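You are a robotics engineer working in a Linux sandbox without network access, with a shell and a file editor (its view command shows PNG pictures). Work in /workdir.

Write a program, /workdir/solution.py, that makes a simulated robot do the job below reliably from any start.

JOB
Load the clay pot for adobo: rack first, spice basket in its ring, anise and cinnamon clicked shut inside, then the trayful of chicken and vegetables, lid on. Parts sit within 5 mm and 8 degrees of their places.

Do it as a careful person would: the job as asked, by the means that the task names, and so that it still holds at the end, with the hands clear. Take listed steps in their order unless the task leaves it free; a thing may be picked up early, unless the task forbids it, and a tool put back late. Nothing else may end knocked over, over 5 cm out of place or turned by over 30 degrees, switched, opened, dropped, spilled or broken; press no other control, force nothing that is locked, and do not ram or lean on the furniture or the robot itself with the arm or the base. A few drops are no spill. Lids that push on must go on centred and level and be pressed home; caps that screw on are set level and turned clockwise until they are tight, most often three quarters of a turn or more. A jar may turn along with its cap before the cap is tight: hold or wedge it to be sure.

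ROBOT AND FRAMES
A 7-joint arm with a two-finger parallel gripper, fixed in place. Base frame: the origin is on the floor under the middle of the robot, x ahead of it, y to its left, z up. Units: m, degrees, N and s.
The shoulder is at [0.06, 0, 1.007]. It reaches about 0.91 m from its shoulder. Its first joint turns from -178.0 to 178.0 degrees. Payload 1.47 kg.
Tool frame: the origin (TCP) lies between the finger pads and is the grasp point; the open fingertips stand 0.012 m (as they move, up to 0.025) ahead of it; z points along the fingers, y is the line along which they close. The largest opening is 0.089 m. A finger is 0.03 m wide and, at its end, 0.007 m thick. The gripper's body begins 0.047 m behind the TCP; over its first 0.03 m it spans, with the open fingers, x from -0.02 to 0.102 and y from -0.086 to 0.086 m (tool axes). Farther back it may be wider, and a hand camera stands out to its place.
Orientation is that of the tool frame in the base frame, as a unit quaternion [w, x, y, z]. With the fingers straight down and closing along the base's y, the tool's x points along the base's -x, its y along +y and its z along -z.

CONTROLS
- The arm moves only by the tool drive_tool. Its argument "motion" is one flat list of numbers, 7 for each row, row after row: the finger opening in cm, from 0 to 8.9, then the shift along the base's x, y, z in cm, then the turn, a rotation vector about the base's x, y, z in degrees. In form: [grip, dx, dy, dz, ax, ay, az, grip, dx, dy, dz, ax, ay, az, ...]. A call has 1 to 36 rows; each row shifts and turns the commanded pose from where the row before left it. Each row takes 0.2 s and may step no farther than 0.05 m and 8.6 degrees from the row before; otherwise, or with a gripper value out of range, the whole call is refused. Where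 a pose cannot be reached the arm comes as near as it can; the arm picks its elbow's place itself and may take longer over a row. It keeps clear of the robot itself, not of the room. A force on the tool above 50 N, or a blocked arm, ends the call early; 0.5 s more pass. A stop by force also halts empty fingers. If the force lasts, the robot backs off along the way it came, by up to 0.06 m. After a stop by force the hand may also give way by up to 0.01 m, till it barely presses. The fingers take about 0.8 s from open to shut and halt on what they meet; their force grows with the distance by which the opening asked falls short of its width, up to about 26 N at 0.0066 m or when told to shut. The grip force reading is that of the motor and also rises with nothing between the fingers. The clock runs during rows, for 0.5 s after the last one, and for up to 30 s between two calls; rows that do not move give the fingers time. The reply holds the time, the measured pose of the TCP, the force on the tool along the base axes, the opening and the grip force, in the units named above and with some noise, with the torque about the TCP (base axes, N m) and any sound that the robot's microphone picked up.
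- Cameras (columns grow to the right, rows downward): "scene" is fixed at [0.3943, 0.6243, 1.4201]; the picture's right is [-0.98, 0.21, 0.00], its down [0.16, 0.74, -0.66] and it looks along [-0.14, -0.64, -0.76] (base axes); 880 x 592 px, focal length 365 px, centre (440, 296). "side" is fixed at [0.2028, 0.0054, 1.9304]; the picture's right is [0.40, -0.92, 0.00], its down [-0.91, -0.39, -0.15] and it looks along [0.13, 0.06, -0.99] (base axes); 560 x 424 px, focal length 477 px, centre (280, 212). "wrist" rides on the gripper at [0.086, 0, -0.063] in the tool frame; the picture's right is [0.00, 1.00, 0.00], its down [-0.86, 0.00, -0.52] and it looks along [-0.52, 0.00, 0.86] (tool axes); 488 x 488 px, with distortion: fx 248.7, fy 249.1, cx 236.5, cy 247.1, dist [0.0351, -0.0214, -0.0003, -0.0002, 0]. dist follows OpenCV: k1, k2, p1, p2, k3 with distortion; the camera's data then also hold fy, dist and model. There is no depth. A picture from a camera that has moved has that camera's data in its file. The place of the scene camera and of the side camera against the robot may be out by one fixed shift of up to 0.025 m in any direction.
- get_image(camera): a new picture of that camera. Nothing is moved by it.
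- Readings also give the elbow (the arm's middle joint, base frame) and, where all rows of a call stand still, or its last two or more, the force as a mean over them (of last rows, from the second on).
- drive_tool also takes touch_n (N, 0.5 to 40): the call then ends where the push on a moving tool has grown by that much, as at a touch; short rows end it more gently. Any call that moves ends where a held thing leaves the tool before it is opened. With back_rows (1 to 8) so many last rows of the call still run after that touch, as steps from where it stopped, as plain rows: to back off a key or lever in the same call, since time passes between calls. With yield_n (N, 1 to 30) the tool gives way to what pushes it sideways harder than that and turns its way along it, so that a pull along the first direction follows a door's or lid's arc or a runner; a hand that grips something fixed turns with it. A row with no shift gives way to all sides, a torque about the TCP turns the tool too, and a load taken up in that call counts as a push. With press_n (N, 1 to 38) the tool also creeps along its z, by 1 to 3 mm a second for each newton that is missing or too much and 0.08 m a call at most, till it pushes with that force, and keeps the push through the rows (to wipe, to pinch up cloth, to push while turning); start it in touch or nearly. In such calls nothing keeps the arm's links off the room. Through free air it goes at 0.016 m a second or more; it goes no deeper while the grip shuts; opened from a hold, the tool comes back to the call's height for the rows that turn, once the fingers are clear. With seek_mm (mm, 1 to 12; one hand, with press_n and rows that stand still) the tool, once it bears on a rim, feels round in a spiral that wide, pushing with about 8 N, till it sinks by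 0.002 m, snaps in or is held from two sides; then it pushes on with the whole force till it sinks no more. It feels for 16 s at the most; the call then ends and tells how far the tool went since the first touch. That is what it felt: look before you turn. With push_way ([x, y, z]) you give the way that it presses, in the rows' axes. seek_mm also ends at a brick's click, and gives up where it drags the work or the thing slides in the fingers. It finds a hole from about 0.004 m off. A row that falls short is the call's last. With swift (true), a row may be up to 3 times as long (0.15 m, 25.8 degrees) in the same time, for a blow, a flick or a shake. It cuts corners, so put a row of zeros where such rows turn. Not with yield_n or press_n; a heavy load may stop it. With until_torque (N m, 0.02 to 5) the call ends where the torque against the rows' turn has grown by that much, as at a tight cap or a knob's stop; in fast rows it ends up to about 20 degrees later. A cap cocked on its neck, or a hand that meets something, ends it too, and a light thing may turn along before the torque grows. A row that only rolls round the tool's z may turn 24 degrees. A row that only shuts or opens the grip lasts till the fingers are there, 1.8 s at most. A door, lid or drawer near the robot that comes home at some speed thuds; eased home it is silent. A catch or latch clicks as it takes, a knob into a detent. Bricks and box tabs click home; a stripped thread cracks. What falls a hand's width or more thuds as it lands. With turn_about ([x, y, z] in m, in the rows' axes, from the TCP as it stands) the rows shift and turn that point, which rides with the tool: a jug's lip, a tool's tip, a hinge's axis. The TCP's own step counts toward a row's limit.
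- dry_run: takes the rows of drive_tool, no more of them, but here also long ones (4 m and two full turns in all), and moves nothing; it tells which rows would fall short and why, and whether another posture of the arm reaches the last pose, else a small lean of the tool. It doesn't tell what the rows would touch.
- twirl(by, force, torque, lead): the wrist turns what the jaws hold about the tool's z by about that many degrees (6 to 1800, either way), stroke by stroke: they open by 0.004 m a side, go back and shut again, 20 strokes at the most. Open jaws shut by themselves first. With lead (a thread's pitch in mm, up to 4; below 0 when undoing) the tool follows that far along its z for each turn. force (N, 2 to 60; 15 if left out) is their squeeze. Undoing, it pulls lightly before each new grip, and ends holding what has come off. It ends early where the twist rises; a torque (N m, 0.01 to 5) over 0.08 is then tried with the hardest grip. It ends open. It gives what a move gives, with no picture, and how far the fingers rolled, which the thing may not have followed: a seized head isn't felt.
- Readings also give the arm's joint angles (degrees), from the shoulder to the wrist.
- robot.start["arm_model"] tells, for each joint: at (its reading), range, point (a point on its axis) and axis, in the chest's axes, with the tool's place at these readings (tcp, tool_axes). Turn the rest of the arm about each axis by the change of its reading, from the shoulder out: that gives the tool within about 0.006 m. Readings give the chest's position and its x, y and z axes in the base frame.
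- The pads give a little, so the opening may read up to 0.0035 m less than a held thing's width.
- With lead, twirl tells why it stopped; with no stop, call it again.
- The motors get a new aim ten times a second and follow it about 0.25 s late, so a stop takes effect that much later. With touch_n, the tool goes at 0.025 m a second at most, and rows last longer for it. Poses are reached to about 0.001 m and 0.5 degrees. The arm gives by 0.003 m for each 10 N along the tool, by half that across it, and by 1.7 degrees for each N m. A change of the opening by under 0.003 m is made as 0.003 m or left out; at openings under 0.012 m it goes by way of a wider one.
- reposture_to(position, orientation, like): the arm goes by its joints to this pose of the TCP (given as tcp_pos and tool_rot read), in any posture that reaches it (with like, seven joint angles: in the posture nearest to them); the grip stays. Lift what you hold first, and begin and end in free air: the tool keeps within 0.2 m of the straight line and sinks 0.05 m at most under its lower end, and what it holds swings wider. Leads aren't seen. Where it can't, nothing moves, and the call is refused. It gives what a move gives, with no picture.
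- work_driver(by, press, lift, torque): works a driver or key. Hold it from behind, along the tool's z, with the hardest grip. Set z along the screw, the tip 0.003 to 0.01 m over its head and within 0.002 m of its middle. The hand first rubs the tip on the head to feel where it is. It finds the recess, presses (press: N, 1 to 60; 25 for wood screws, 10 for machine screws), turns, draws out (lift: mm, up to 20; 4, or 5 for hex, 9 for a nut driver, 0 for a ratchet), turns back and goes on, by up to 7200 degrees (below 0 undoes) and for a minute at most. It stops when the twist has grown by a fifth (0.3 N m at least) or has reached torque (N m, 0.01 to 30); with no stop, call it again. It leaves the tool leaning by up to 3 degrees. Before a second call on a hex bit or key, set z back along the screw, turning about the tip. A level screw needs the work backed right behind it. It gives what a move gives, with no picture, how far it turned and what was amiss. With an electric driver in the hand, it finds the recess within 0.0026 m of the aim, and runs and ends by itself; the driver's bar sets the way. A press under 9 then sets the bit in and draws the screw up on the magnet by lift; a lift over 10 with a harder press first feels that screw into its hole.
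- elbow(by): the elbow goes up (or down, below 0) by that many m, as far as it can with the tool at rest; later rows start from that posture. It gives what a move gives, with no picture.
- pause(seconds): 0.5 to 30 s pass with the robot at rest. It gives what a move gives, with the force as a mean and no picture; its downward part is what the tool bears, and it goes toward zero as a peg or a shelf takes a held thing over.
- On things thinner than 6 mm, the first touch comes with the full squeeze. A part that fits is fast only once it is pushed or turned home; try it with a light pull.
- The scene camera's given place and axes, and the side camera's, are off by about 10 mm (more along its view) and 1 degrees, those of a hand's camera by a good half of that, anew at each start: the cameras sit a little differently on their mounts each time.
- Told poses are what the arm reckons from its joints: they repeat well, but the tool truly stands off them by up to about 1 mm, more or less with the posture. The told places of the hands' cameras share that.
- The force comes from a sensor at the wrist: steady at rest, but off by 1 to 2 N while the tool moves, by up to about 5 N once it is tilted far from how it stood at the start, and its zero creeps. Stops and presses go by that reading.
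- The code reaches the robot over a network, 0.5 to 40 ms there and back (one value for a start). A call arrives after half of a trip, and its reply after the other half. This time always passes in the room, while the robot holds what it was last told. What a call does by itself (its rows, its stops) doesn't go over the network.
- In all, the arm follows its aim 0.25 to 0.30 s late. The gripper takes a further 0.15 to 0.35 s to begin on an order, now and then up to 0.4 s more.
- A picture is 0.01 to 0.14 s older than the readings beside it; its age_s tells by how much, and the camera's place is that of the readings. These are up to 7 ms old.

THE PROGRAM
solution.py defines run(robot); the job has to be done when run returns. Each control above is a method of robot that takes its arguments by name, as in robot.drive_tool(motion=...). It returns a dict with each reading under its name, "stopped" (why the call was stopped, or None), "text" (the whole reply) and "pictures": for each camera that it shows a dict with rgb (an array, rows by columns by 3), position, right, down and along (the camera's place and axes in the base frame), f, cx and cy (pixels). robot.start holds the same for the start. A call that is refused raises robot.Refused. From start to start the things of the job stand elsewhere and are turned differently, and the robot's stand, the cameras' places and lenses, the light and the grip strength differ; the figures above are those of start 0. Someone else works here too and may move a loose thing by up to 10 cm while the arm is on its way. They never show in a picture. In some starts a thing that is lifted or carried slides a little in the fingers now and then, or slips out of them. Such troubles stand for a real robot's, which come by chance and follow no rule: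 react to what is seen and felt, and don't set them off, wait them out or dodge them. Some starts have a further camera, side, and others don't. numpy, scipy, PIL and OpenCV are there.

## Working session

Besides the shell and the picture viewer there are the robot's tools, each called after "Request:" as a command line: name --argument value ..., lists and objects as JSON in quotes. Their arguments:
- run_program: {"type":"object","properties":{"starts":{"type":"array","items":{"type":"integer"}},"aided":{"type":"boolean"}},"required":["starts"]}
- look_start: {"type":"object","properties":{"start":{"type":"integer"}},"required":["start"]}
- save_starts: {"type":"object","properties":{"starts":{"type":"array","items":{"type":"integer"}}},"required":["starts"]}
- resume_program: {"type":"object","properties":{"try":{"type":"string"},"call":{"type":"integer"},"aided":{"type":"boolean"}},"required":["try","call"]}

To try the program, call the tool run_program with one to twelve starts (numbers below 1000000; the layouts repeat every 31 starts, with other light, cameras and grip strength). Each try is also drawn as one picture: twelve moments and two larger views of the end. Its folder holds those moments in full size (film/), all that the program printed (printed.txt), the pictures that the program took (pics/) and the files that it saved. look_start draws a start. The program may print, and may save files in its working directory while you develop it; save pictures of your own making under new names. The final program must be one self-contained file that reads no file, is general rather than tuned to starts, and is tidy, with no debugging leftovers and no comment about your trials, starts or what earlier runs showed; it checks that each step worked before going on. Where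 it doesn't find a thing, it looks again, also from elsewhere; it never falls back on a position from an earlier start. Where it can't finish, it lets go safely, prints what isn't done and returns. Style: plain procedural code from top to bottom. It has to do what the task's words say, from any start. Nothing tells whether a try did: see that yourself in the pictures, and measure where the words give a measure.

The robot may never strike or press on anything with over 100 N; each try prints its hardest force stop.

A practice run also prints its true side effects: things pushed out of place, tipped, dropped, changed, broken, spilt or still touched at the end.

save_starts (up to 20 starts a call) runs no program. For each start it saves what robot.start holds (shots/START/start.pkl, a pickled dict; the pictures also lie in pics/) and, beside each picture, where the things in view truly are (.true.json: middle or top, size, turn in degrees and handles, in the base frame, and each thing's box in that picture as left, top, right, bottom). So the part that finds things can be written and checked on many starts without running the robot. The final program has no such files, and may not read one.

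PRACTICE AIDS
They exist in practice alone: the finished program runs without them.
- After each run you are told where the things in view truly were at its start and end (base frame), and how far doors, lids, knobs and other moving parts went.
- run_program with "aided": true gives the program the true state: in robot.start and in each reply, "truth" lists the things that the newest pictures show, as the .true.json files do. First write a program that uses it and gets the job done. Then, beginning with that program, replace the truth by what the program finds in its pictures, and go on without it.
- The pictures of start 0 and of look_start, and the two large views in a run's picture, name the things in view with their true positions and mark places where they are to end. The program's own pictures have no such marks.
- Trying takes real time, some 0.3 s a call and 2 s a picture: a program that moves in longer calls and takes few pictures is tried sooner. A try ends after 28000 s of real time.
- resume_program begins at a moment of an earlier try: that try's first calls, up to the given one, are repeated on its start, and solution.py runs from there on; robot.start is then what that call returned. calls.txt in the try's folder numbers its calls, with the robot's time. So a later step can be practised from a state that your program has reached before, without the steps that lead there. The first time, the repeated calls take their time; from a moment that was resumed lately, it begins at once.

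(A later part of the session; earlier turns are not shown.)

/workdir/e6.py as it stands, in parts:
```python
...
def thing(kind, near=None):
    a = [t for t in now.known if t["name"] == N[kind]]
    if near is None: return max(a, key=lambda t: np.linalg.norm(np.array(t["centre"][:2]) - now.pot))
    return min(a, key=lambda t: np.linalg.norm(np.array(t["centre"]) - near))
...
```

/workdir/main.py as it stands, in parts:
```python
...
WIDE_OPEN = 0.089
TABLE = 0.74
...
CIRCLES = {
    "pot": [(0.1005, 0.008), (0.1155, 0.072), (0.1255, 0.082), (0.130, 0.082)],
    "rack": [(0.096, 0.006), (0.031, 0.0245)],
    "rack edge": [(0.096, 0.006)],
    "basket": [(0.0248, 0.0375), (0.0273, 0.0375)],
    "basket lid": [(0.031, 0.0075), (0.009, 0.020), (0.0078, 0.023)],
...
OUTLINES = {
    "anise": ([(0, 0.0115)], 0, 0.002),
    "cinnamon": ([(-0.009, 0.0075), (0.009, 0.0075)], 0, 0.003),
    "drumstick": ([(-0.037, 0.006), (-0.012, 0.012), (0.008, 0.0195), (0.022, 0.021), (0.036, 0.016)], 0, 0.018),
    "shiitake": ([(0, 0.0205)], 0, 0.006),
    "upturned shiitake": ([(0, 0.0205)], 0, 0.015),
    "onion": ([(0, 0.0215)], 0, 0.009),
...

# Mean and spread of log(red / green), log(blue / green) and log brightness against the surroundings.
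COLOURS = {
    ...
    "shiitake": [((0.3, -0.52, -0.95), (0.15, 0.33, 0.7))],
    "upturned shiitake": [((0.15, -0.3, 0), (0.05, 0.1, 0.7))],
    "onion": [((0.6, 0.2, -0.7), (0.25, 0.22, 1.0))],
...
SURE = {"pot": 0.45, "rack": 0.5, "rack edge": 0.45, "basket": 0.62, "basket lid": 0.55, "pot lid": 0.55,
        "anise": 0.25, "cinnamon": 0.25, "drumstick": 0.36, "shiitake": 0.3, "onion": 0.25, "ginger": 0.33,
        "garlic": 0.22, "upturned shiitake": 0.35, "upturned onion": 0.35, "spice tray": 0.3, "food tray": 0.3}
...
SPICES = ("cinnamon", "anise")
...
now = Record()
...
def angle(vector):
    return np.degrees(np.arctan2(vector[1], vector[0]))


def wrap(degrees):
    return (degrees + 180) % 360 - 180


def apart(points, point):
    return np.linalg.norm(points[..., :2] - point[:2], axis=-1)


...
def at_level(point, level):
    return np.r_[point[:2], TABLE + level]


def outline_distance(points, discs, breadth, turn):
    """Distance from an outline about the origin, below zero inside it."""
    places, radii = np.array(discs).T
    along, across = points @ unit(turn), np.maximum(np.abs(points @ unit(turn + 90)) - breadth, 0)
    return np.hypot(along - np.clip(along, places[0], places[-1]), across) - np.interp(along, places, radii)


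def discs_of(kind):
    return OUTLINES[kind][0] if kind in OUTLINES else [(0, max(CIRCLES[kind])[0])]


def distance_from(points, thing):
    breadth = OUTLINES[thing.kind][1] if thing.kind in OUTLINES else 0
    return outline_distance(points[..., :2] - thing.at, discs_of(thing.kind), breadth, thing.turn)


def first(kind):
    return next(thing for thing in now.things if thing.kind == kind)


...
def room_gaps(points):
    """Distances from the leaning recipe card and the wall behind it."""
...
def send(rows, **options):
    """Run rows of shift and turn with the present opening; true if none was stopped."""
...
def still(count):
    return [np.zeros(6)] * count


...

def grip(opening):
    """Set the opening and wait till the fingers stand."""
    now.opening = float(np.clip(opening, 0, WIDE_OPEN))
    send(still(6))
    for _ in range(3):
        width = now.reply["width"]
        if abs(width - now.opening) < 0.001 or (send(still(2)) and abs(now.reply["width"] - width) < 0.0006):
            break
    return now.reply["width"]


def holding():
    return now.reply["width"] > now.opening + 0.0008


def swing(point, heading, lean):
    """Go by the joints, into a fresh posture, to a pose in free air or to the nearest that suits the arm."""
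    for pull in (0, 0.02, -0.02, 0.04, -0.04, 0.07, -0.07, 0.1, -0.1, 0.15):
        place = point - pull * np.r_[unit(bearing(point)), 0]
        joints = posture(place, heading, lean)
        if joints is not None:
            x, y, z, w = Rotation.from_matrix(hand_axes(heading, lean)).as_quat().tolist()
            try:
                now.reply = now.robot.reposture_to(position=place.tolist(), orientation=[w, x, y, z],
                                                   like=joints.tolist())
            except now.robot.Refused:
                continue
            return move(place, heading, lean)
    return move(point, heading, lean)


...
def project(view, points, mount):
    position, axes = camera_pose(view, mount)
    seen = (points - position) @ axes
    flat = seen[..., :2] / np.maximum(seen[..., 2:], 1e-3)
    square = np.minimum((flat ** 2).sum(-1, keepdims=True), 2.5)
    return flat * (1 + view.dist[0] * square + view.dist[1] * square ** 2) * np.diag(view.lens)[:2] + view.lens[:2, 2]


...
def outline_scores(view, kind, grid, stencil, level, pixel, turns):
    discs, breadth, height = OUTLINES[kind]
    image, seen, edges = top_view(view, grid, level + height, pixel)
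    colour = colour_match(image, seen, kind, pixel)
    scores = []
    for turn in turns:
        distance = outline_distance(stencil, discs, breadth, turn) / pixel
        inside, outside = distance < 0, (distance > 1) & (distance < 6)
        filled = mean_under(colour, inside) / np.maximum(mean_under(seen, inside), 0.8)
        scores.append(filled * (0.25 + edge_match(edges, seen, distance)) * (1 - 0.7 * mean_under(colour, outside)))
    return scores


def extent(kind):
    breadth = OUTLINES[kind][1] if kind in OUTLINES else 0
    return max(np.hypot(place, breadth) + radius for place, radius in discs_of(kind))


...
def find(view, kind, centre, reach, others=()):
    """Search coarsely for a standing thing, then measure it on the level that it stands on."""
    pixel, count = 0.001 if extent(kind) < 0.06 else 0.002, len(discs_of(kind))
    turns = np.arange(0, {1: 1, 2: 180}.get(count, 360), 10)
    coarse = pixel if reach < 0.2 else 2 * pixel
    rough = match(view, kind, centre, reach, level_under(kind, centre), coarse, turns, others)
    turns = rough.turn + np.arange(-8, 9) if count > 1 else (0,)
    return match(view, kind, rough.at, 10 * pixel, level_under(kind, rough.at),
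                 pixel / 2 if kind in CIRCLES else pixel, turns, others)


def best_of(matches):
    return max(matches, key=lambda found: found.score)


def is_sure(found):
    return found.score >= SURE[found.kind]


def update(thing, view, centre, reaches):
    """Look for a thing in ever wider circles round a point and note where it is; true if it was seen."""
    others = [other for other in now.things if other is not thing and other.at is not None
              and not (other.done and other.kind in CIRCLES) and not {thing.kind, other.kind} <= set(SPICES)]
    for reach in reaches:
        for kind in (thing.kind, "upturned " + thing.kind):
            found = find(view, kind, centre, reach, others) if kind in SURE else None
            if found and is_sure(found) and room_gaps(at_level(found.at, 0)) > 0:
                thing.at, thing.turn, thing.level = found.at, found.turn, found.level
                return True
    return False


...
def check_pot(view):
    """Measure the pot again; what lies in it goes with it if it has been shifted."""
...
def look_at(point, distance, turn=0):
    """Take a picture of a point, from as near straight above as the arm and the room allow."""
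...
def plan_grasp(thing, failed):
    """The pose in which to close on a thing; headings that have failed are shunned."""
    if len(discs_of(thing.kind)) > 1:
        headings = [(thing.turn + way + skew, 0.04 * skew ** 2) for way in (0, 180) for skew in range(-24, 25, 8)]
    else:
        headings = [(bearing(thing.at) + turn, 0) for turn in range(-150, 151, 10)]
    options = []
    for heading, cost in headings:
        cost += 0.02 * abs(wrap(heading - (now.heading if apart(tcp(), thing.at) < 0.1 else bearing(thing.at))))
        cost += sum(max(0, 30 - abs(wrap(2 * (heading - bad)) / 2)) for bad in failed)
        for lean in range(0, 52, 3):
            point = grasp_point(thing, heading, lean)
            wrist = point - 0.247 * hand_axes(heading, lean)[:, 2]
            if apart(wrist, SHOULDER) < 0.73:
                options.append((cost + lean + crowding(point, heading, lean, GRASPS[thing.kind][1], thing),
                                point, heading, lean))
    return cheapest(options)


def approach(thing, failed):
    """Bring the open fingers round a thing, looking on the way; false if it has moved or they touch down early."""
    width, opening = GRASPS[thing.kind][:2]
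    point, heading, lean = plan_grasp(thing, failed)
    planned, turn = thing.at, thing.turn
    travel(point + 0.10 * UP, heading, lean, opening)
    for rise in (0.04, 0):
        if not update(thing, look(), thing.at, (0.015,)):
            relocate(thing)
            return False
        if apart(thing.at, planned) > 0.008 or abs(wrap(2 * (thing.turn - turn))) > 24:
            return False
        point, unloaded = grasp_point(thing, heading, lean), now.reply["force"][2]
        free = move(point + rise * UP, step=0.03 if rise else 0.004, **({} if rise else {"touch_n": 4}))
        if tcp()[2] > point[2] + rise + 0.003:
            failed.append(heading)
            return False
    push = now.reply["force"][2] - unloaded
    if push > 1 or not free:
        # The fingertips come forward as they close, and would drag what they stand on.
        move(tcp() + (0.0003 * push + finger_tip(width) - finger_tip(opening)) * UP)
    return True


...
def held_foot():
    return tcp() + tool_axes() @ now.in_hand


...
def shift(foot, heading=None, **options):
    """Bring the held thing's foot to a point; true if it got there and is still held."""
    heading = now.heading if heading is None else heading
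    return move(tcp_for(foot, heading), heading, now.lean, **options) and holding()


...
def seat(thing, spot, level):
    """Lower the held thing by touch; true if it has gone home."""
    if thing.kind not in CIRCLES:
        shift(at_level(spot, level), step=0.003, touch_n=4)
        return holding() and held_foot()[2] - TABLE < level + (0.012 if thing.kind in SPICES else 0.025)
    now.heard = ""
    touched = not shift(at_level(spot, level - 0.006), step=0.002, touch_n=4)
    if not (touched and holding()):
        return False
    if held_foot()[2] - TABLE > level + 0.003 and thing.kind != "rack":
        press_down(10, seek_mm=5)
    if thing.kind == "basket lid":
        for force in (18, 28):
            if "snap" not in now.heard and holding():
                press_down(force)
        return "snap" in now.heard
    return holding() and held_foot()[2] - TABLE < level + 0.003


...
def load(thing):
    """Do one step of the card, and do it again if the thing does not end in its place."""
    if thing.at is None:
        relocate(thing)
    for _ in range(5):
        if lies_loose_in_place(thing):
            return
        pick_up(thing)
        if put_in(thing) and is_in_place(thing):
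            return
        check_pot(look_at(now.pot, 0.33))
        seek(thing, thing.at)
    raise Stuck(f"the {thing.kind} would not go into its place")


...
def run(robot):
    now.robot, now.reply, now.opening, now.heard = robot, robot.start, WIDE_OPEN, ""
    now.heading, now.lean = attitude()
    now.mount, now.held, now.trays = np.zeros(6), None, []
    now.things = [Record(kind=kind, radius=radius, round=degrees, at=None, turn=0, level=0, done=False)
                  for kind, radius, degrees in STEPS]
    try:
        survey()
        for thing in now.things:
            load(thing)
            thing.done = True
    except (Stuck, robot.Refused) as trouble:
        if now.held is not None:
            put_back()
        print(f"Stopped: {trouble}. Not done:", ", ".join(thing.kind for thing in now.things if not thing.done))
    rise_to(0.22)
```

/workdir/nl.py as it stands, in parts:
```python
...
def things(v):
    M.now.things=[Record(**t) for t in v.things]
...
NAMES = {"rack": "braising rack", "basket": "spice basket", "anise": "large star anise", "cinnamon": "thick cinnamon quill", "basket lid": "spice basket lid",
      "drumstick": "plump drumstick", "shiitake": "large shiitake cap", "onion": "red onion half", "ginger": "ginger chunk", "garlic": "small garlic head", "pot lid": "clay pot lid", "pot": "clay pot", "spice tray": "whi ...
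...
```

View /workdir/v/m.png

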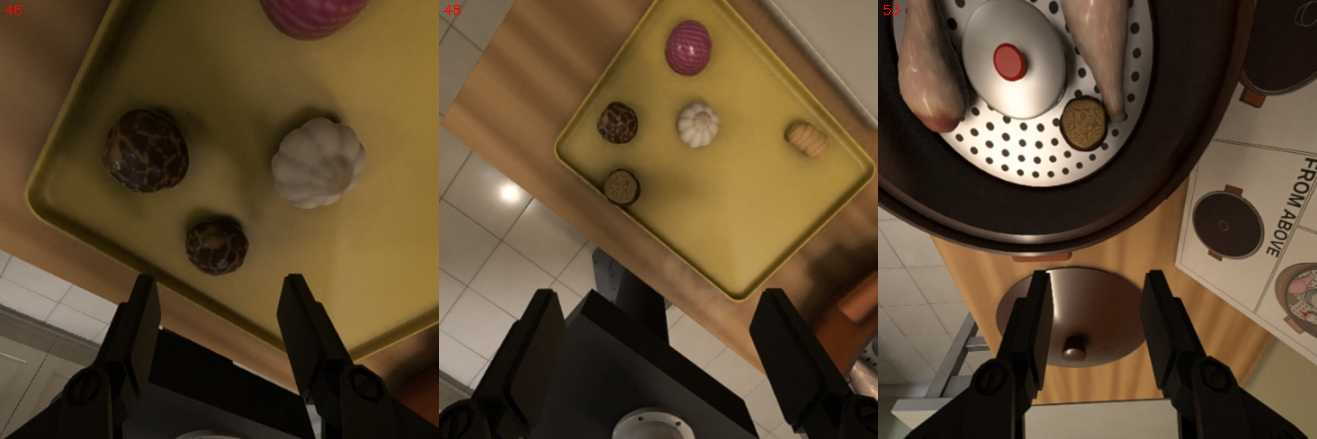

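```bash
cd /workdir && python3 - <<'EOF'
s=open('main.py').read()
def rep(a,b,n=1):
    global s
    assert s.count(a)>=1, a
    s=s.replace(a,b)
a=s.index("def grip(opening):"); b=s.index("def swing(point")
s=s[:a]+'''def grip(opening):
    """Set the opening and wait till the fingers stand."""
    now.opening = float(np.clip(opening, 0, WIDE_OPEN))
    width = None
    for _ in range(6):
        undisturbed = send(still(6 if width is None else 2))
        before, width = width, now.reply["width"] if undisturbed else None
        if undisturbed and (abs(width - now.opening) < 0.001 or before and abs(width - before) < 0.0006):
            break


def holding():
    """Whether something is between the pads; a grip that has gone slack is taken up first."""
    if now.reply["width"] < now.opening + 0.0008:
        grip(now.opening - 0.003)
    return now.reply["width"] > now.opening + 0.0008


'''+s[b:]
rep('''        return "snap" in now.heard
''','''        if "snap" in now.heard and shift(at_level(held_foot(), level + 0.001)):
            # Held by its lid, the basket takes the rack along to the very middle of the pot.
            shift(at_level(now.pot, level + 0.001))
            shift(at_level(now.pot, level - 0.006), step=0.002, touch_n=3)
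        return "snap" in now.heard
''')
rep('''    "upturned shiitake": ([(0, 0.0205)], 0, 0.015),''','''    "upturned shiitake": ([(0, 0.018)], 0, 0.017),''')
rep('''((0.15, -0.3, 0), (0.05, 0.1, 0.7))''','''((0.19, -0.44, -0.15), (0.04, 0.09, 0.6))''')
rep('''    for reach in reaches:
        for kind in (thing.kind, "upturned " + thing.kind):
            found = find(view, kind, centre, reach, others) if kind in SURE else None
            if found and is_sure(found) and room_gaps(at_level(found.at, 0)) > 0:
                thing.at, thing.turn, thing.level = found.at, found.turn, found.level
                return True
''','''    kinds = [kind for kind in (thing.kind, thing.fallen and "upturned " + thing.kind) if kind in SURE]
    for reach in reaches:
        found = best_of(find(view, kind, centre, reach, others) for kind in kinds)
        if is_sure(found) and room_gaps(at_level(found.at, 0)) > 0:
            thing.at, thing.turn, thing.level = found.at, found.turn, found.level
            return True
''')
rep('''        check_pot(look_at(now.pot, 0.33))
''','''        thing.fallen = True
        check_pot(look_at(now.pot, 0.33))
''')
rep("level=0, done=False)","level=0, fallen=False, done=False)")
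open('main.py','w').write(s)
EOF
cat > ev.py <<'EOF'
from nl import *
import nl
from main import *
def evaluate(kind, runs, name=None, step=1, reach=0.19, show=False):
    Tt=[];Ff=[]
    for r in runs:
        V=nl.load(r)
        for v in V[8::step]:
            if v.held: continue
            nl.things(v)
            T=[t for t in v.truth if t['name']==NAMES[name or kind]]
            closed=kind in SPICES and first('basket lid').done
            for t in T:
                c=np.array(t['centre']); uv=project(v,c,now.mount)
                if closed or not(30<uv[0]<460 and 30<uv[1]<280) or np.linalg.norm(c[:2]-v.position[:2])>0.13: continue
                f=find(v,kind,c[:2],0.012); Tt.append((round(float(f.score),2),r[4:],v.n,round(t['foot_top_z'][0]-TABLE,3),round(1e3*float(np.linalg.norm(f.at-c[:2])))))
            if 'look_at' in v.tag:
                others=[o for o in now.things if o.kind!=(name or kind) and o.at is not None and not(o.done and o.kind in CIRCLES)]+[Record(kind='garlic',at=np.array(t['centre'][:2]),turn=0) for t in T]
                f=find(v,kind,v.position[:2],reach,others)
                if room_gaps(at_level(f.at,0))>0: Ff.append((round(float(f.score),2),r[4:],v.n,f.at.round(2).tolist()))
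    Tt.sort();Ff.sort(reverse=True)
    print(kind,'true n',len(Tt),'median',Tt[len(Tt)//2][0] if Tt else None,Tt[:9]); print('   false n',len(Ff),Ff[:6])
    return Tt,Ff
EOF
cat > e7.py <<'EOF'
from ev import *
R=['013_start8','014_start12','014_start13','013_start11','015_start17']
evaluate('anise',R)
od=M.outline_distance
def star(points,discs,breadth,turn):
    if discs is M.OUTLINES['anise'][0]:
        th=np.arctan2(points[...,1],points[...,0])-np.radians(turn)
        r=np.linalg.norm(points,axis=-1); w=np.abs((th*8/(2*np.pi))%1-0.5)*2
        return (r-(A+B*w))/np.hypot(1,B*8/np.pi/np.maximum(r,0.008))
    return od(points,discs,breadth,turn)
M.outline_distance=star
mt=M.match
def match2(view,kind,centre,reach,level,pixel,turns=(0,),others=()):
    if kind=='anise': turns=np.arange(0,45,7.5)
    return mt(view,kind,centre,reach,level,pixel,turns,others)
M.match=match2
for A,B in((0.008,0.006),(0.009,0.005)):
    evaluate('anise',R)
EOF
time python3 e7.py
```

```text
anise true n 56 median 0.32 [(0.1, 'start13', 56, 0.019, 12), (0.11, 'start17', 34, 0.019, 8), (0.13, 'start11', 35, 0.019, 10), (0.15, 'start11', 30, 0.019, 7), (0.15, 'start12', 48, 0.015, 4), (0.16, 'start12', 39, 0.015, 3), (0.17, 'start12', 25, 0.015, 4), (0.17, 'start13', 51, 0.019, 1), (0.17, 'start8', 24, 0.019, 1)]
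   false n 55 [(0.35, 'start12', 28, [0.48, 0.19]), (0.3, 'start12', 43, [0.44, 0.15]), (0.27, 'start12', 34, [0.39, 0.14]), (0.26, 'start12', 31, [0.44, 0.15]), (0.25, 'start8', 31, [0.33, 0.33]), (0.25, 'start13', 63, [0.37, 0.05])]
anise true n 56 median 0.34 [(0.02, 'start11', 35, 0.019, 12), (0.02, 'start13', 56, 0.019, 6), (0.02, 'start17', 34, 0.019, 8), (0.21, 'start11', 30, 0.019, 1), (0.21, 'start13', 51, 0.019, 0), (0.22, 'start12', 48, 0.015, 1), (0.23, 'start12', 22, 0.015, 1), (0.23, 'start17', 29, 0.019, 1), (0.24, 'start12', 25, 0.015, 0)]
   false n 61 [(0.18, 'start12', 37, [0.36, 0.16]), (0.17, 'start12', 49, [0.48, 0.18]), (0.17, 'start12', 46, [0.38, 0.15]), (0.17, 'start12', 34, [0.38, 0.15]), (0.17, 'start12', 28, [0.48, 0.18]), (0.16, 'start8', 27, [0.37, -0.1])]
anise true n 56 median 0.37 [(0.02, 'start13', 56, 0.019, 11), (0.02, 'start17', 34, 0.019, 8), (0.03, 'start11', 35, 0.019, 7), (0.22, 'start11', 30, 0.019, 1), (0.22, 'start12', 48, 0.015, 1), (0.22, 'start13', 51, 0.019, 1), (0.24, 'start12', 22, 0.015, 1), (0.24, 'start12', 25, 0.015, 0), (0.24, 'start12', 39, 0.015, 1)]
   false n 59 [(0.19, 'start12', 49, [0.48, 0.18]), (0.19, 'start12', 37, [0.36, 0.16]), (0.19, 'start12', 28, [0.48, 0.19]), (0.18, 'start12', 46, [0.38, 0.15]), (0.18, 'start12', 31, [0.44, 0.16]), (0.17, 'start8', 27, [0.37, -0.1])]
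real	1m49.317s
user	1m49.228s
sys	0m0.926s
```

```bash
cd /workdir && python3 - <<'EOF'
s=open('main.py').read()
def rep(a,b,n=1):
    global s
    assert s.count(a)>=1, a
    s=s.replace(a,b)
rep('''# Mean and spread of log''','''# The turn after which an outline that is not round looks the same again.
PERIODS = {"anise": 45, "cinnamon": 180, "drumstick": 360, "ginger": 180, "spice tray": 180, "food tray": 180}

# Mean and spread of log''')
rep('''def discs_of(kind):''','''def star_distance(points, turn):
    """Distance from the outline of the anise's eight-pointed star."""
    radius, rays = np.linalg.norm(points, axis=-1), (angle(np.moveaxis(points, -1, 0)) - turn) / 45
    return (radius - 0.009 - 0.01 * np.abs(rays % 1 - 0.5)) / np.hypot(1, 0.013 / np.maximum(radius, 0.008))


def discs_of(kind):''')
rep('''        distance = outline_distance(stencil, discs, breadth, turn) / pixel
''','''        distance = star_distance(stencil, turn) if kind == "anise" else outline_distance(stencil, discs, breadth, turn)
        distance = distance / pixel
''')
rep('''    pixel, count = 0.001 if extent(kind) < 0.06 else 0.002, len(discs_of(kind))
    turns = np.arange(0, {1: 1, 2: 180}.get(count, 360), 10)
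''','''    pixel, turns = 0.001 if extent(kind) < 0.06 else 0.002, np.arange(0, PERIODS.get(kind, 1), 9)
''')
rep("np.arange(-8, 9) if count > 1 else (0,)","np.arange(-8, 9) if kind in PERIODS else (0,)")
rep('''        if apart(thing.at, planned) > 0.008 or abs(wrap(2 * (thing.turn - turn))) > 24:''','''        if apart(thing.at, planned) > 0.008 or is_long(thing) and abs(wrap(2 * (thing.turn - turn))) > 24:''')
rep('''    if len(discs_of(thing.kind)) > 1:''','''    if is_long(thing):''')
rep('''def distance_from(points, thing):''','''def is_long(thing):
    return len(discs_of(thing.kind)) > 1


def distance_from(points, thing):''')
rep('"anise": 0.25, "cinnamon"','"anise": 0.21, "cinnamon"')
open('main.py','w').write(s)
EOF
cat > e7.py <<'EOF'
from ev import *
R=['013_start9','014_start12','014_start13','015_start18']
for k in sys.argv[1:]: evaluate(k.replace('_',' '),R,name=k.replace('upturned_',''),step=1)
EOF
( python3 e7.py cinnamon ginger upturned_onion > /tmp/o1 & python3 e7.py shiitake onion garlic upturned_shiitake drumstick > /tmp/o2; wait ); cat /tmp/o1 /tmp/o2 | sed "s/'start/'/g; s/, /,/g"
```

```text
cinnamon true n 38 median 0.59 [(0.01,'13',56,0.028,12),(0.01,'18',34,0.026,8),(0.01,'9',33,0.028,4),(0.24,'13',51,0.028,0),(0.46,'18',21,0.004,3),(0.49,'13',27,0.004,0),(0.5,'13',21,0.004,1),(0.53,'18',26,0.004,2),(0.54,'18',15,0.004,2)]
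   false n 66 [(0.33,'9',58,[0.38,0.01]),(0.33,'12',43,[0.49,0.24]),(0.32,'18',8,[0.66,0.08]),(0.32,'12',31,[0.49,0.24]),(0.31,'13',9,[0.38,0.37]),(0.31,'12',34,[0.47,0.2])]
ginger true n 13 median 0.61 [(0.0,'18',79,0.015,21),(0.39,'18',69,0.015,1),(0.41,'18',15,0.004,1),(0.52,'18',66,0.004,1),(0.55,'18',65,0.004,1),(0.57,'13',71,0.004,2),(0.61,'18',9,0.004,1),(0.65,'13',9,0.004,2),(0.66,'12',26,0.004,2)]
   false n 72 [(0.45,'13',69,[0.53,0.16]),(0.42,'13',23,[0.71,0.47]),(0.39,'9',13,[0.63,0.1]),(0.37,'12',54,[0.34,0.74]),(0.36,'9',62,[0.68,0.09]),(0.36,'13',73,[0.49,-0.46])]
upturned onion true n 27 median 0.0 [(0.0,'12',9,0.004,9),(0.0,'12',55,0.004,6),(0.0,'13',9,0.004,7),(0.0,'13',32,0.004,10),(0.0,'13',33,0.004,14),(0.0,'13',61,0.004,12),(0.0,'13',65,0.004,14),(0.0,'13',66,0.004,17),(0.0,'13',71,0.004,10)]
   false n 63 [(0.23,'12',24,[0.29,0.21]),(0.22,'12',23,[0.28,0.24]),(0.21,'12',22,[0.32,0.17]),(0.2,'12',31,[0.31,0.17]),(0.19,'12',47,[0.29,0.2]),(0.18,'12',37,[0.42,0.31])]
shiitake true n 54 median 0.51 [(0.02,'18',79,0.015,20),(0.05,'18',79,0.006,17),(0.11,'13',67,0.005,5),(0.11,'13',68,0.005,6),(0.12,'13',69,0.005,6),(0.12,'13',70,0.005,2),(0.31,'18',50,-0.003,7),(0.33,'18',58,0.006,3),(0.36,'18',48,-0.003,1)]
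   false n 61 [(0.34,'12',40,[0.49,0.17]),(0.32,'12',28,[0.49,0.17]),(0.32,'12',26,[0.29,0.37]),(0.31,'12',52,[0.31,0.38]),(0.31,'12',49,[0.49,0.17]),(0.3,'12',30,[0.44,0.65])]
onion true n 27 median 0.64 [(0.03,'18',79,0.015,21),(0.04,'9',59,0.01,4),(0.05,'9',57,0.01,3),(0.05,'9',58,0.01,3),(0.06,'9',60,0.01,4),(0.51,'13',66,0.004,3),(0.51,'18',69,0.015,2),(0.52,'18',55,0.004,3),(0.54,'9',46,0.004,3)]
   false n 55 [(0.14,'18',47,[0.4,-0.13]),(0.13,'9',60,[0.4,-0.17]),(0.11,'9',58,[0.4,-0.18]),(0.1,'12',54,[0.12,0.61]),(0.1,'12',27,[0.12,0.61]),(0.09,'18',8,[0.5,0.29])]
garlic true n 27 median 0.61 [(0.03,'18',79,0.015,19),(0.34,'18',50,0.004,2),(0.44,'18',74,0.015,1),(0.46,'18',70,0.004,1),(0.47,'13',62,0.004,1),(0.47,'18',41,0.004,1),(0.49,'18',49,0.004,1),(0.53,'12',55,0.004,1),(0.53,'18',45,0.004,1)]
   false n 51 [(0.39,'12',55,[-0.02,0.73]),(0.32,'9',66,[0.59,0.48]),(0.31,'9',65,[0.44,0.48]),(0.3,'9',57,[0.23,-0.11]),(0.27,'12',52,[0.03,0.39]),(0.26,'13',75,[0.46,0.58])]
upturned shiitake true n 54 median 0.07 [(0.0,'13',67,0.005,7),(0.0,'13',68,0.005,17),(0.0,'13',69,0.005,12),(0.0,'18',79,0.006,20),(0.0,'18',79,0.015,21),(0.01,'13',70,0.005,7),(0.01,'18',74,0.015,3),(0.02,'18',58,0.015,2),(0.02,'9',54,0.015,1)]
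   false n 72 [(0.38,'9',34,[0.46,0.12]),(0.38,'13',9,[0.49,0.21]),(0.37,'18',9,[0.49,0.16]),(0.37,'12',9,[0.22,0.52]),(0.31,'9',13,[0.66,0.36]),(0.3,'13',76,[0.72,0.55])]
drumstick true n 70 median 0.54 [(0.09,'18',79,0.009,17),(0.27,'18',79,0.009,17),(0.31,'13',68,-0.001,14),(0.34,'13',70,-0.001,12),(0.34,'18',74,0.009,1),(0.37,'18',69,0.009,10),(0.39,'13',63,-0.001,6),(0.4,'13',59,-0.001,3),(0.4,'13',67,-0.001,11)]
   false n 63 [(0.5,'12',24,[0.2,0.43]),(0.46,'12',45,[0.27,0.55]),(0.46,'12',42,[0.27,0.55]),(0.45,'12',56,[0.23,0.59]),(0.45,'12',36,[0.26,0.56]),(0.45,'12',30,[0.25,0.58])]
```

```bash
cd /workdir && wc -l main.py harness.py && sed -n 1,380p main.py
```

```text
 1060 main.py
   86 harness.py
 1146 total
"""Load the clay pot for adobo, guided by the wrist camera and the wrist's force sensor.

Lengths are in m, angles in degrees. Levels are heights above the table. The hand's attitude is a
heading (the side on which its camera stands) and a lean of the fingers toward that side.
"""

from itertools import combinations
from types import SimpleNamespace as Record

import cv2
import numpy as np
from scipy.optimize import least_squares
from scipy.spatial.transform import Rotation

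SHOULDER = np.array([0.06, 0.0])
UP = np.array([0.0, 0.0, 1.0])
WIDE_OPEN = 0.089
TABLE = 0.74
TRAY_FLOOR, POT_FLOOR, RACK_TOP, POT_MIDDLE, CARRY_LEVEL, TRAVEL_LEVEL = 0.004, 0.008, 0.015, 0.06, 0.103, 0.18
CARD_HALF_WIDTH, CARD_HEIGHT, CARD_SLOPE, WALL_BEHIND_CARD = 0.21, 0.266, 0.558, 0.196

# Round parts are known by their circles: (radius, height above the foot).
CIRCLES = {
    "pot": [(0.1005, 0.008), (0.1155, 0.072), (0.1255, 0.082), (0.130, 0.082)],
    "rack": [(0.096, 0.006), (0.031, 0.0245)],
    "rack edge": [(0.096, 0.006)],
    "basket": [(0.0248, 0.0375), (0.0273, 0.0375)],
    "basket lid": [(0.031, 0.0075), (0.009, 0.020), (0.0078, 0.023)],
    "pot lid": [(0.1225, 0.004)],
}

# Other things are known by outline and colour. An outline is a row of discs (place on the long axis,
# radius), a straight breadth on either side of that axis, and its height above the foot.
OUTLINES = {
    "anise": ([(0, 0.0115)], 0, 0.002),
    "cinnamon": ([(-0.009, 0.0075), (0.009, 0.0075)], 0, 0.003),
    "drumstick": ([(-0.037, 0.006), (-0.012, 0.012), (0.008, 0.0195), (0.022, 0.021), (0.036, 0.016)], 0, 0.018),
    "shiitake": ([(0, 0.0205)], 0, 0.006),
    "upturned shiitake": ([(0, 0.018)], 0, 0.017),
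    "onion": ([(0, 0.0215)], 0, 0.009),
    "upturned onion": ([(0, 0.023)], 0, 0.023),
    "ginger": ([(-0.011, 0.0125), (0.011, 0.0125)], 0, 0.011),
    "garlic": ([(0, 0.020)], 0, 0.019),
    "spice tray": ([(-0.104, 0.015), (0.104, 0.015)], 0.059, 0.012),
    "food tray": ([(-0.129, 0.015), (0.129, 0.015)], 0.094, 0.012),
}

# The turn after which an outline that is not round looks the same again.
PERIODS = {"anise": 45, "cinnamon": 180, "drumstick": 360, "ginger": 180, "spice tray": 180, "food tray": 180}

# Mean and spread of log(red / green), log(blue / green) and log brightness against the surroundings.
COLOURS = {
    "anise": [((0.33, -0.4, -1.8), (0.3, 0.37, 0.6)), ((0.45, -0.35, -2.4), (0.25, 0.25, 0.55))],
    "cinnamon": [((0.49, -0.63, -0.95), (0.15, 0.25, 0.65))],
    "drumstick": [((0.13, -0.1, 0.1), (0.05, 0.13, 0.6)), ((0.33, -0.1, -0.3), (0.13, 0.13, 0.7))],
    "shiitake": [((0.3, -0.52, -0.95), (0.15, 0.33, 0.7))],
    "upturned shiitake": [((0.19, -0.44, -0.15), (0.04, 0.09, 0.6))],
    "onion": [((0.6, 0.2, -0.7), (0.25, 0.22, 1.0))],
    "upturned onion": [((0.065, 0.05, 0.1), (0.032, 0.06, 0.7))],
    "ginger": [((0.205, -0.46, 0), (0.042, 0.12, 0.7))],
    "garlic": [((0.055, -0.14, 0.1), (0.038, 0.12, 1.0))],
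    "spice tray": [((-0.01, -0.01, 0), (0.04, 0.06, 1.0))],
    "food tray": [((0.08, -0.65, 0), (0.05, 0.25, 1.0))],
}

# The score from which a match counts.
SURE = {"pot": 0.45, "rack": 0.5, "rack edge": 0.45, "basket": 0.62, "basket lid": 0.55, "pot lid": 0.55,
        "anise": 0.21, "cinnamon": 0.25, "drumstick": 0.36, "shiitake": 0.3, "onion": 0.25, "ginger": 0.33,
        "garlic": 0.22, "upturned shiitake": 0.35, "upturned onion": 0.35, "spice tray": 0.3, "food tray": 0.3}

# Width between the pads, opening on the way down, how far under the width to close,
# height of the fingertips above the foot, depth of pad in use, and the grasp's place on the long axis.
GRASPS = {
    "rack": (0.064, 0.089, 0.012, 0.010, 0.016, 0),
    "basket": (0.056, 0.074, 0.012, 0.022, 0.016, 0),
    "basket lid": (0.018, 0.040, 0.018, 0.0125, 0.010, 0),
    "pot lid": (0.035, 0.070, 0.035, 0.034, 0.018, 0),
    "anise": (0.026, 0.038, 0.003, 0.001, 0.008, 0),
    "cinnamon": (0.014, 0.032, 0.004, 0.001, 0.009, 0),
    "drumstick": (0.021, 0.045, 0.007, 0.004, 0.020, -0.03),
    "shiitake": (0.041, 0.060, 0.003, 0.002, 0.015, 0),
    "onion": (0.047, 0.064, 0.004, 0.002, 0.015, 0),
    "ginger": (0.026, 0.037, 0.004, 0.002, 0.015, 0),
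    "garlic": (0.041, 0.060, 0.004, 0.008, 0.020, 0),
}

# Height, then the level of the foot in the pot: for a last look, when let go, and at rest.
LEVELS = {
    "rack": (0.026, 0.030, POT_FLOOR, POT_FLOOR),
    "basket": (0.038, 0.041, RACK_TOP, RACK_TOP),
    "basket lid": (0.023, 0.060, 0.047, 0.046),
    "pot lid": (0.053, 0.090, 0.073, 0.073),
    "anise": (0.009, 0.065, 0.055, 0.019),
    "cinnamon": (0.010, 0.062, 0.047, 0.028),
    "drumstick": (0.038, 0.040, 0.016, RACK_TOP),
    "shiitake": (0.021, 0.040, 0.016, RACK_TOP),
    "onion": (0.025, 0.040, 0.016, RACK_TOP),
    "ginger": (0.019, 0.040, 0.016, RACK_TOP),
    "garlic": (0.039, 0.040, 0.016, RACK_TOP),
}

# The recipe card's steps: what, how far from the pot's middle, and how far round from its back.
STEPS = [
    ("rack", 0, 0),
    ("basket", 0, 0),
    ("anise", 0, 0),
    ("cinnamon", 0, 0),
    ("basket lid", 0, 0),
    ("drumstick", 0.062, 7),
    ("drumstick", 0.062, 171),
    ("shiitake", 0.071, -50),
    ("shiitake", 0.071, -124),
    ("onion", 0.069, 111),
    ("ginger", 0.071, 72),
    ("garlic", 0.071, -87),
    ("pot lid", 0, 0),
]
SPICES = ("cinnamon", "anise")
FOOD = ("drumstick", "onion", "shiitake", "garlic", "ginger")
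TRAY_LOADS = {"spice tray": ("basket lid", "basket", *SPICES), "food tray": FOOD}

# All that the robot knows at the moment.
now = Record()


class Stuck(Exception):
    """The job cannot go on."""


# ---------------------------------------------------------------- geometry

def spin(degrees):
    return cv2.Rodrigues(np.radians(np.asarray(degrees, float)))[0]


def unit(degrees):
    return np.array([np.cos(np.radians(degrees)), np.sin(np.radians(degrees))])


def angle(vector):
    return np.degrees(np.arctan2(vector[1], vector[0]))


def wrap(degrees):
    return (degrees + 180) % 360 - 180


def apart(points, point):
    return np.linalg.norm(points[..., :2] - point[:2], axis=-1)


def bearing(point):
    return angle(point[:2] - SHOULDER)


def at_level(point, level):
    return np.r_[point[:2], TABLE + level]


def outline_distance(points, discs, breadth, turn):
    """Distance from an outline about the origin, below zero inside it."""
    places, radii = np.array(discs).T
    along, across = points @ unit(turn), np.maximum(np.abs(points @ unit(turn + 90)) - breadth, 0)
    return np.hypot(along - np.clip(along, places[0], places[-1]), across) - np.interp(along, places, radii)


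def star_distance(points, turn):
    """Distance from the outline of the anise's eight-pointed star."""
    radius, rays = np.linalg.norm(points, axis=-1), (angle(np.moveaxis(points, -1, 0)) - turn) / 45
    return (radius - 0.009 - 0.01 * np.abs(rays % 1 - 0.5)) / np.hypot(1, 0.013 / np.maximum(radius, 0.008))


def discs_of(kind):
    return OUTLINES[kind][0] if kind in OUTLINES else [(0, max(CIRCLES[kind])[0])]


def is_long(thing):
    return len(discs_of(thing.kind)) > 1


def distance_from(points, thing):
    breadth = OUTLINES[thing.kind][1] if thing.kind in OUTLINES else 0
    return outline_distance(points[..., :2] - thing.at, discs_of(thing.kind), breadth, thing.turn)


def first(kind):
    return next(thing for thing in now.things if thing.kind == kind)


def level_under(kind, point):
    """The level on which a thing of this kind would stand at this point."""
    kind = kind.replace("upturned ", "")
    if kind not in LEVELS:
        return 0
    off_centre = apart(point, now.pot)
    if off_centre < {"pot lid": 0.05, "basket lid": 0.015}.get(kind, 0.022):
        return LEVELS[kind][3]
    if off_centre < 0.12:
        return RACK_TOP if first("rack").done else POT_FLOOR
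    return TRAY_FLOOR if any(distance_from(point, tray) < 0 for tray in now.trays) else 0


# ---------------------------------------------------------------- the arm and the room round it

def hand_axes(heading, lean):
    return spin([0, 0, heading]) @ spin([0, -lean, 0]) @ np.diag([1.0, -1.0, -1.0])


def tcp():
    return np.array(now.reply["tcp_pos"])


def tool_axes():
    w, x, y, z = now.reply["tool_rot"]
    return Rotation.from_quat([x, y, z, w]).as_matrix()


def attitude():
    axes = tool_axes()
    heading = angle(axes[:, 1]) + 90
    return heading, np.degrees(np.arctan2(axes[:2, 2] @ unit(heading), -axes[2, 2]))


def arm_chain(joints):
    """The tool's place and axes, and each joint's point and axis, at these joint angles."""
    model = now.robot.start["arm_model"]
    turn, shift = np.eye(3), np.array(now.robot.start["chest position"])
    points, axes = [], []
    for axis, point, change in zip(np.array(model["axis"]), np.array(model["point"]), joints - model["at"]):
        points.append(shift + turn @ point)
        axes.append(turn @ axis)
        step = spin(axis * change)
        shift, turn = shift + turn @ (point - step @ point), turn @ step
    return shift + turn @ model["tcp"], turn @ np.array(model["tool_axes"]).T, np.array(points), np.array(axes)


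def posture(point, heading, lean):
    """Joint angles for a pose with the elbow up and clear of all limits, or None."""
    wanted = hand_axes(heading, lean)
    joints = np.array([bearing(point), 20, 0, 80, 0, 70, wrap(bearing(point) - heading)], float)
    free = [0, 1, 3, 4, 5, 6]
    for _ in range(25):
        at, turn, points, axes = arm_chain(joints)
        miss = np.r_[point - at, 0.2 * Rotation.from_matrix(wanted @ turn.T).as_rotvec()]
        if np.linalg.norm(miss) < 3e-4:
            inside = (joints > [-170, -60, -1, 31, -110, 12, -165]) & (joints < [170, 100, 1, 166, 110, 150, 165])
            return joints if inside.all() else None
        slope = np.vstack([np.cross(axes, at - points).T, 0.2 * axes.T])[:, free]
        step = np.degrees(slope.T @ np.linalg.solve(slope @ slope.T + 1e-5 * np.eye(6), miss))
        joints[free] += step * min(1, 20 / np.abs(step).max())
    return None


def finger_tip(width):
    """How far the fingertips stand ahead of the TCP."""
    return np.sqrt(0.055 ** 2 - (width / 2 - 0.008) ** 2) - 0.030


def hand_balls(width):
    """Balls (x, y, z, radius) in the tool frame that cover the hand, its camera and the wrist."""
    tip, half = finger_tip(width), width / 2
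    knuckle = np.array([0.046 + 0.4 * width, -0.044 - 3.2 * width ** 2])
    root = np.array([half + 0.010, tip - 0.053])
    balls = [(0.092, 0, -0.084, 0.021), (-0.046, 0, -0.094, 0.013), (-0.046, 0, -0.110, 0.013)]
    balls += [(0, 0, z, 0.042) for z in np.arange(-0.29, -0.14, 0.035)]
    for side in (-1, 1):
        balls += [(x, side * (half + 0.0035), tip - 0.0035, 0.0035) for x in (-0.012, 0, 0.012)]
        balls += [(x, side * (half + 0.007), tip - back, 0.007)
                  for x in (-0.008, 0.008) for back in (0.017, 0.029, 0.041)]
        balls += [(0, side * y, z, 0.008) for y, z in np.linspace(root, knuckle, 4)]
        balls += [(0, side * 0.028, -0.071, 0.024), (0, side * 0.02, -0.115, 0.033)]
    return np.array(balls)


def room_gaps(points):
    """Distances from the leaning recipe card and the wall behind it."""
    ahead = (points[..., :2] - now.card) @ unit(now.facing)
    along = (points[..., :2] - now.card) @ unit(now.facing + 90)
    level = points[..., 2] - TABLE
    face = (CARD_SLOPE * level - ahead) / np.hypot(1, CARD_SLOPE)
    card = np.max([np.abs(along) - CARD_HALF_WIDTH, face, -ahead, level - CARD_HEIGHT], axis=0)
    return np.minimum(card, WALL_BEHIND_CARD - ahead)


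def pot_gaps(points):
    """Distances from the pot's wall and rim."""
    section = np.c_[apart(points, now.pot), points[:, 2] - TABLE]
    gaps = []
    for start, end, thickness in (((0.105, 0.008), (0.121, 0.067), 0.005), ((0.128, 0.068), (0.128, 0.080), 0.003)):
        run = np.subtract(end, start)
        share = np.clip((section - start) @ run / (run @ run), 0, 1)
        gaps.append(np.linalg.norm(section - start - share[:, None] * run, axis=1) - thickness)
    return np.min(gaps, axis=0)


def thing_gaps(points, target):
    """Distances from the trays' rims and from all things but the target."""
    level = points[:, 2] - TABLE
    gaps = [np.ones(len(points))]
    gaps += [np.maximum(np.abs(distance_from(points, tray) + 0.004) - 0.005, level - 0.014) for tray in now.trays]
    for thing in now.things:
        if thing is not target and thing.at is not None and not (thing.kind == "rack" and thing.done):
            gaps.append(np.maximum(distance_from(points, thing), level - thing.level - LEVELS[thing.kind][0]))
    return np.min(gaps, axis=0)


def crowding(point, heading, lean, width, target, rises=(0, 0.015, 0.04, 0.09)):
    """A cost that is zero where the hand has room at a pose and above it."""
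    balls = hand_balls(width)
    centres = point + balls[:, :3] @ hand_axes(heading, lean).T
    points, radii = np.vstack([centres + rise * UP for rise in rises]), np.tile(balls[:, 3], len(rises))
    limits = ((room_gaps(points), 0.015, 3000), (pot_gaps(points), 0.005, 5000),
              (thing_gaps(points, target), 0.006, 2000))
    return sum(weight * max(0, margin - (gaps - radii).min()) for gaps, margin, weight in limits)


def cheapest(options):
    """Of the poses (cost, point, heading, lean), the cheapest that the arm reaches and can rise from."""
    for cost, point, heading, lean in sorted(options, key=lambda option: option[0]):
        if cost < 150 and all(posture(point + rise * UP, heading, lean) is not None for rise in (0, 0.1)):
            return point, heading, lean
    raise Stuck("there is no room for the hand")


# ---------------------------------------------------------------- motion

def send(rows, **options):
    """Run rows of shift and turn with the present opening; true if none was stopped."""
    for start in range(0, len(rows), 36):
        motion = [float(value) for row in rows[start:start + 36] for value in (100 * now.opening, *row)]
        now.reply = now.robot.drive_tool(motion=motion, **options)
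        now.heard += str(now.reply.get("heard"))
        if now.reply["stopped"]:
            return False
    return True


def still(count):
    return [np.zeros(6)] * count


def waypoints(point, heading, lean, step):
    """Poses on the straight way to a pose; the hand turns the way round that spares its last joint."""
    start, (heading0, lean0) = tcp(), attitude()
    heading0 = bearing(start) + wrap(heading0 - bearing(start))
    heading = bearing(point) + wrap(heading - bearing(point))
    count = int(max(np.linalg.norm(point - start) / step, np.hypot(heading - heading0, lean - lean0) / 7)) + 1
    poses = np.linspace([*start, heading0, lean0], [*point, heading, lean], count + 1)[1:]
    return [(pose[:3], pose[3], pose[4]) for pose in poses]


def move(point, heading=None, lean=None, step=0.03, **options):
    if heading is None:
        heading, lean = now.heading, now.lean
    now.heading, now.lean = heading, lean
    rows, before, axes = [], tcp(), tool_axes()
    for place, *turned in waypoints(point, heading, lean, step):
        turn = Rotation.from_matrix(hand_axes(*turned) @ axes.T).as_rotvec(degrees=True)
        rows.append([*(100 * (place - before)), *turn])
        before, axes = place, hand_axes(*turned)
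    return send(rows + still(2), **options)


def rise_to(level):
    return tcp()[2] > TABLE + level - 0.005 or move(at_level(tcp(), level))


def grip(opening):
    """Set the opening and wait till the fingers stand."""
    now.opening = float(np.clip(opening, 0, WIDE_OPEN))
    width = None
    for _ in range(6):
        undisturbed = send(still(6 if width is None else 2))
        before, width = width, now.reply["width"] if undisturbed else None
        if undisturbed and (abs(width - now.opening) < 0.001 or before and abs(width - before) < 0.0006):
            break


def holding():
    """Whether something is between the pads; a grip that has gone slack is taken up first."""
```

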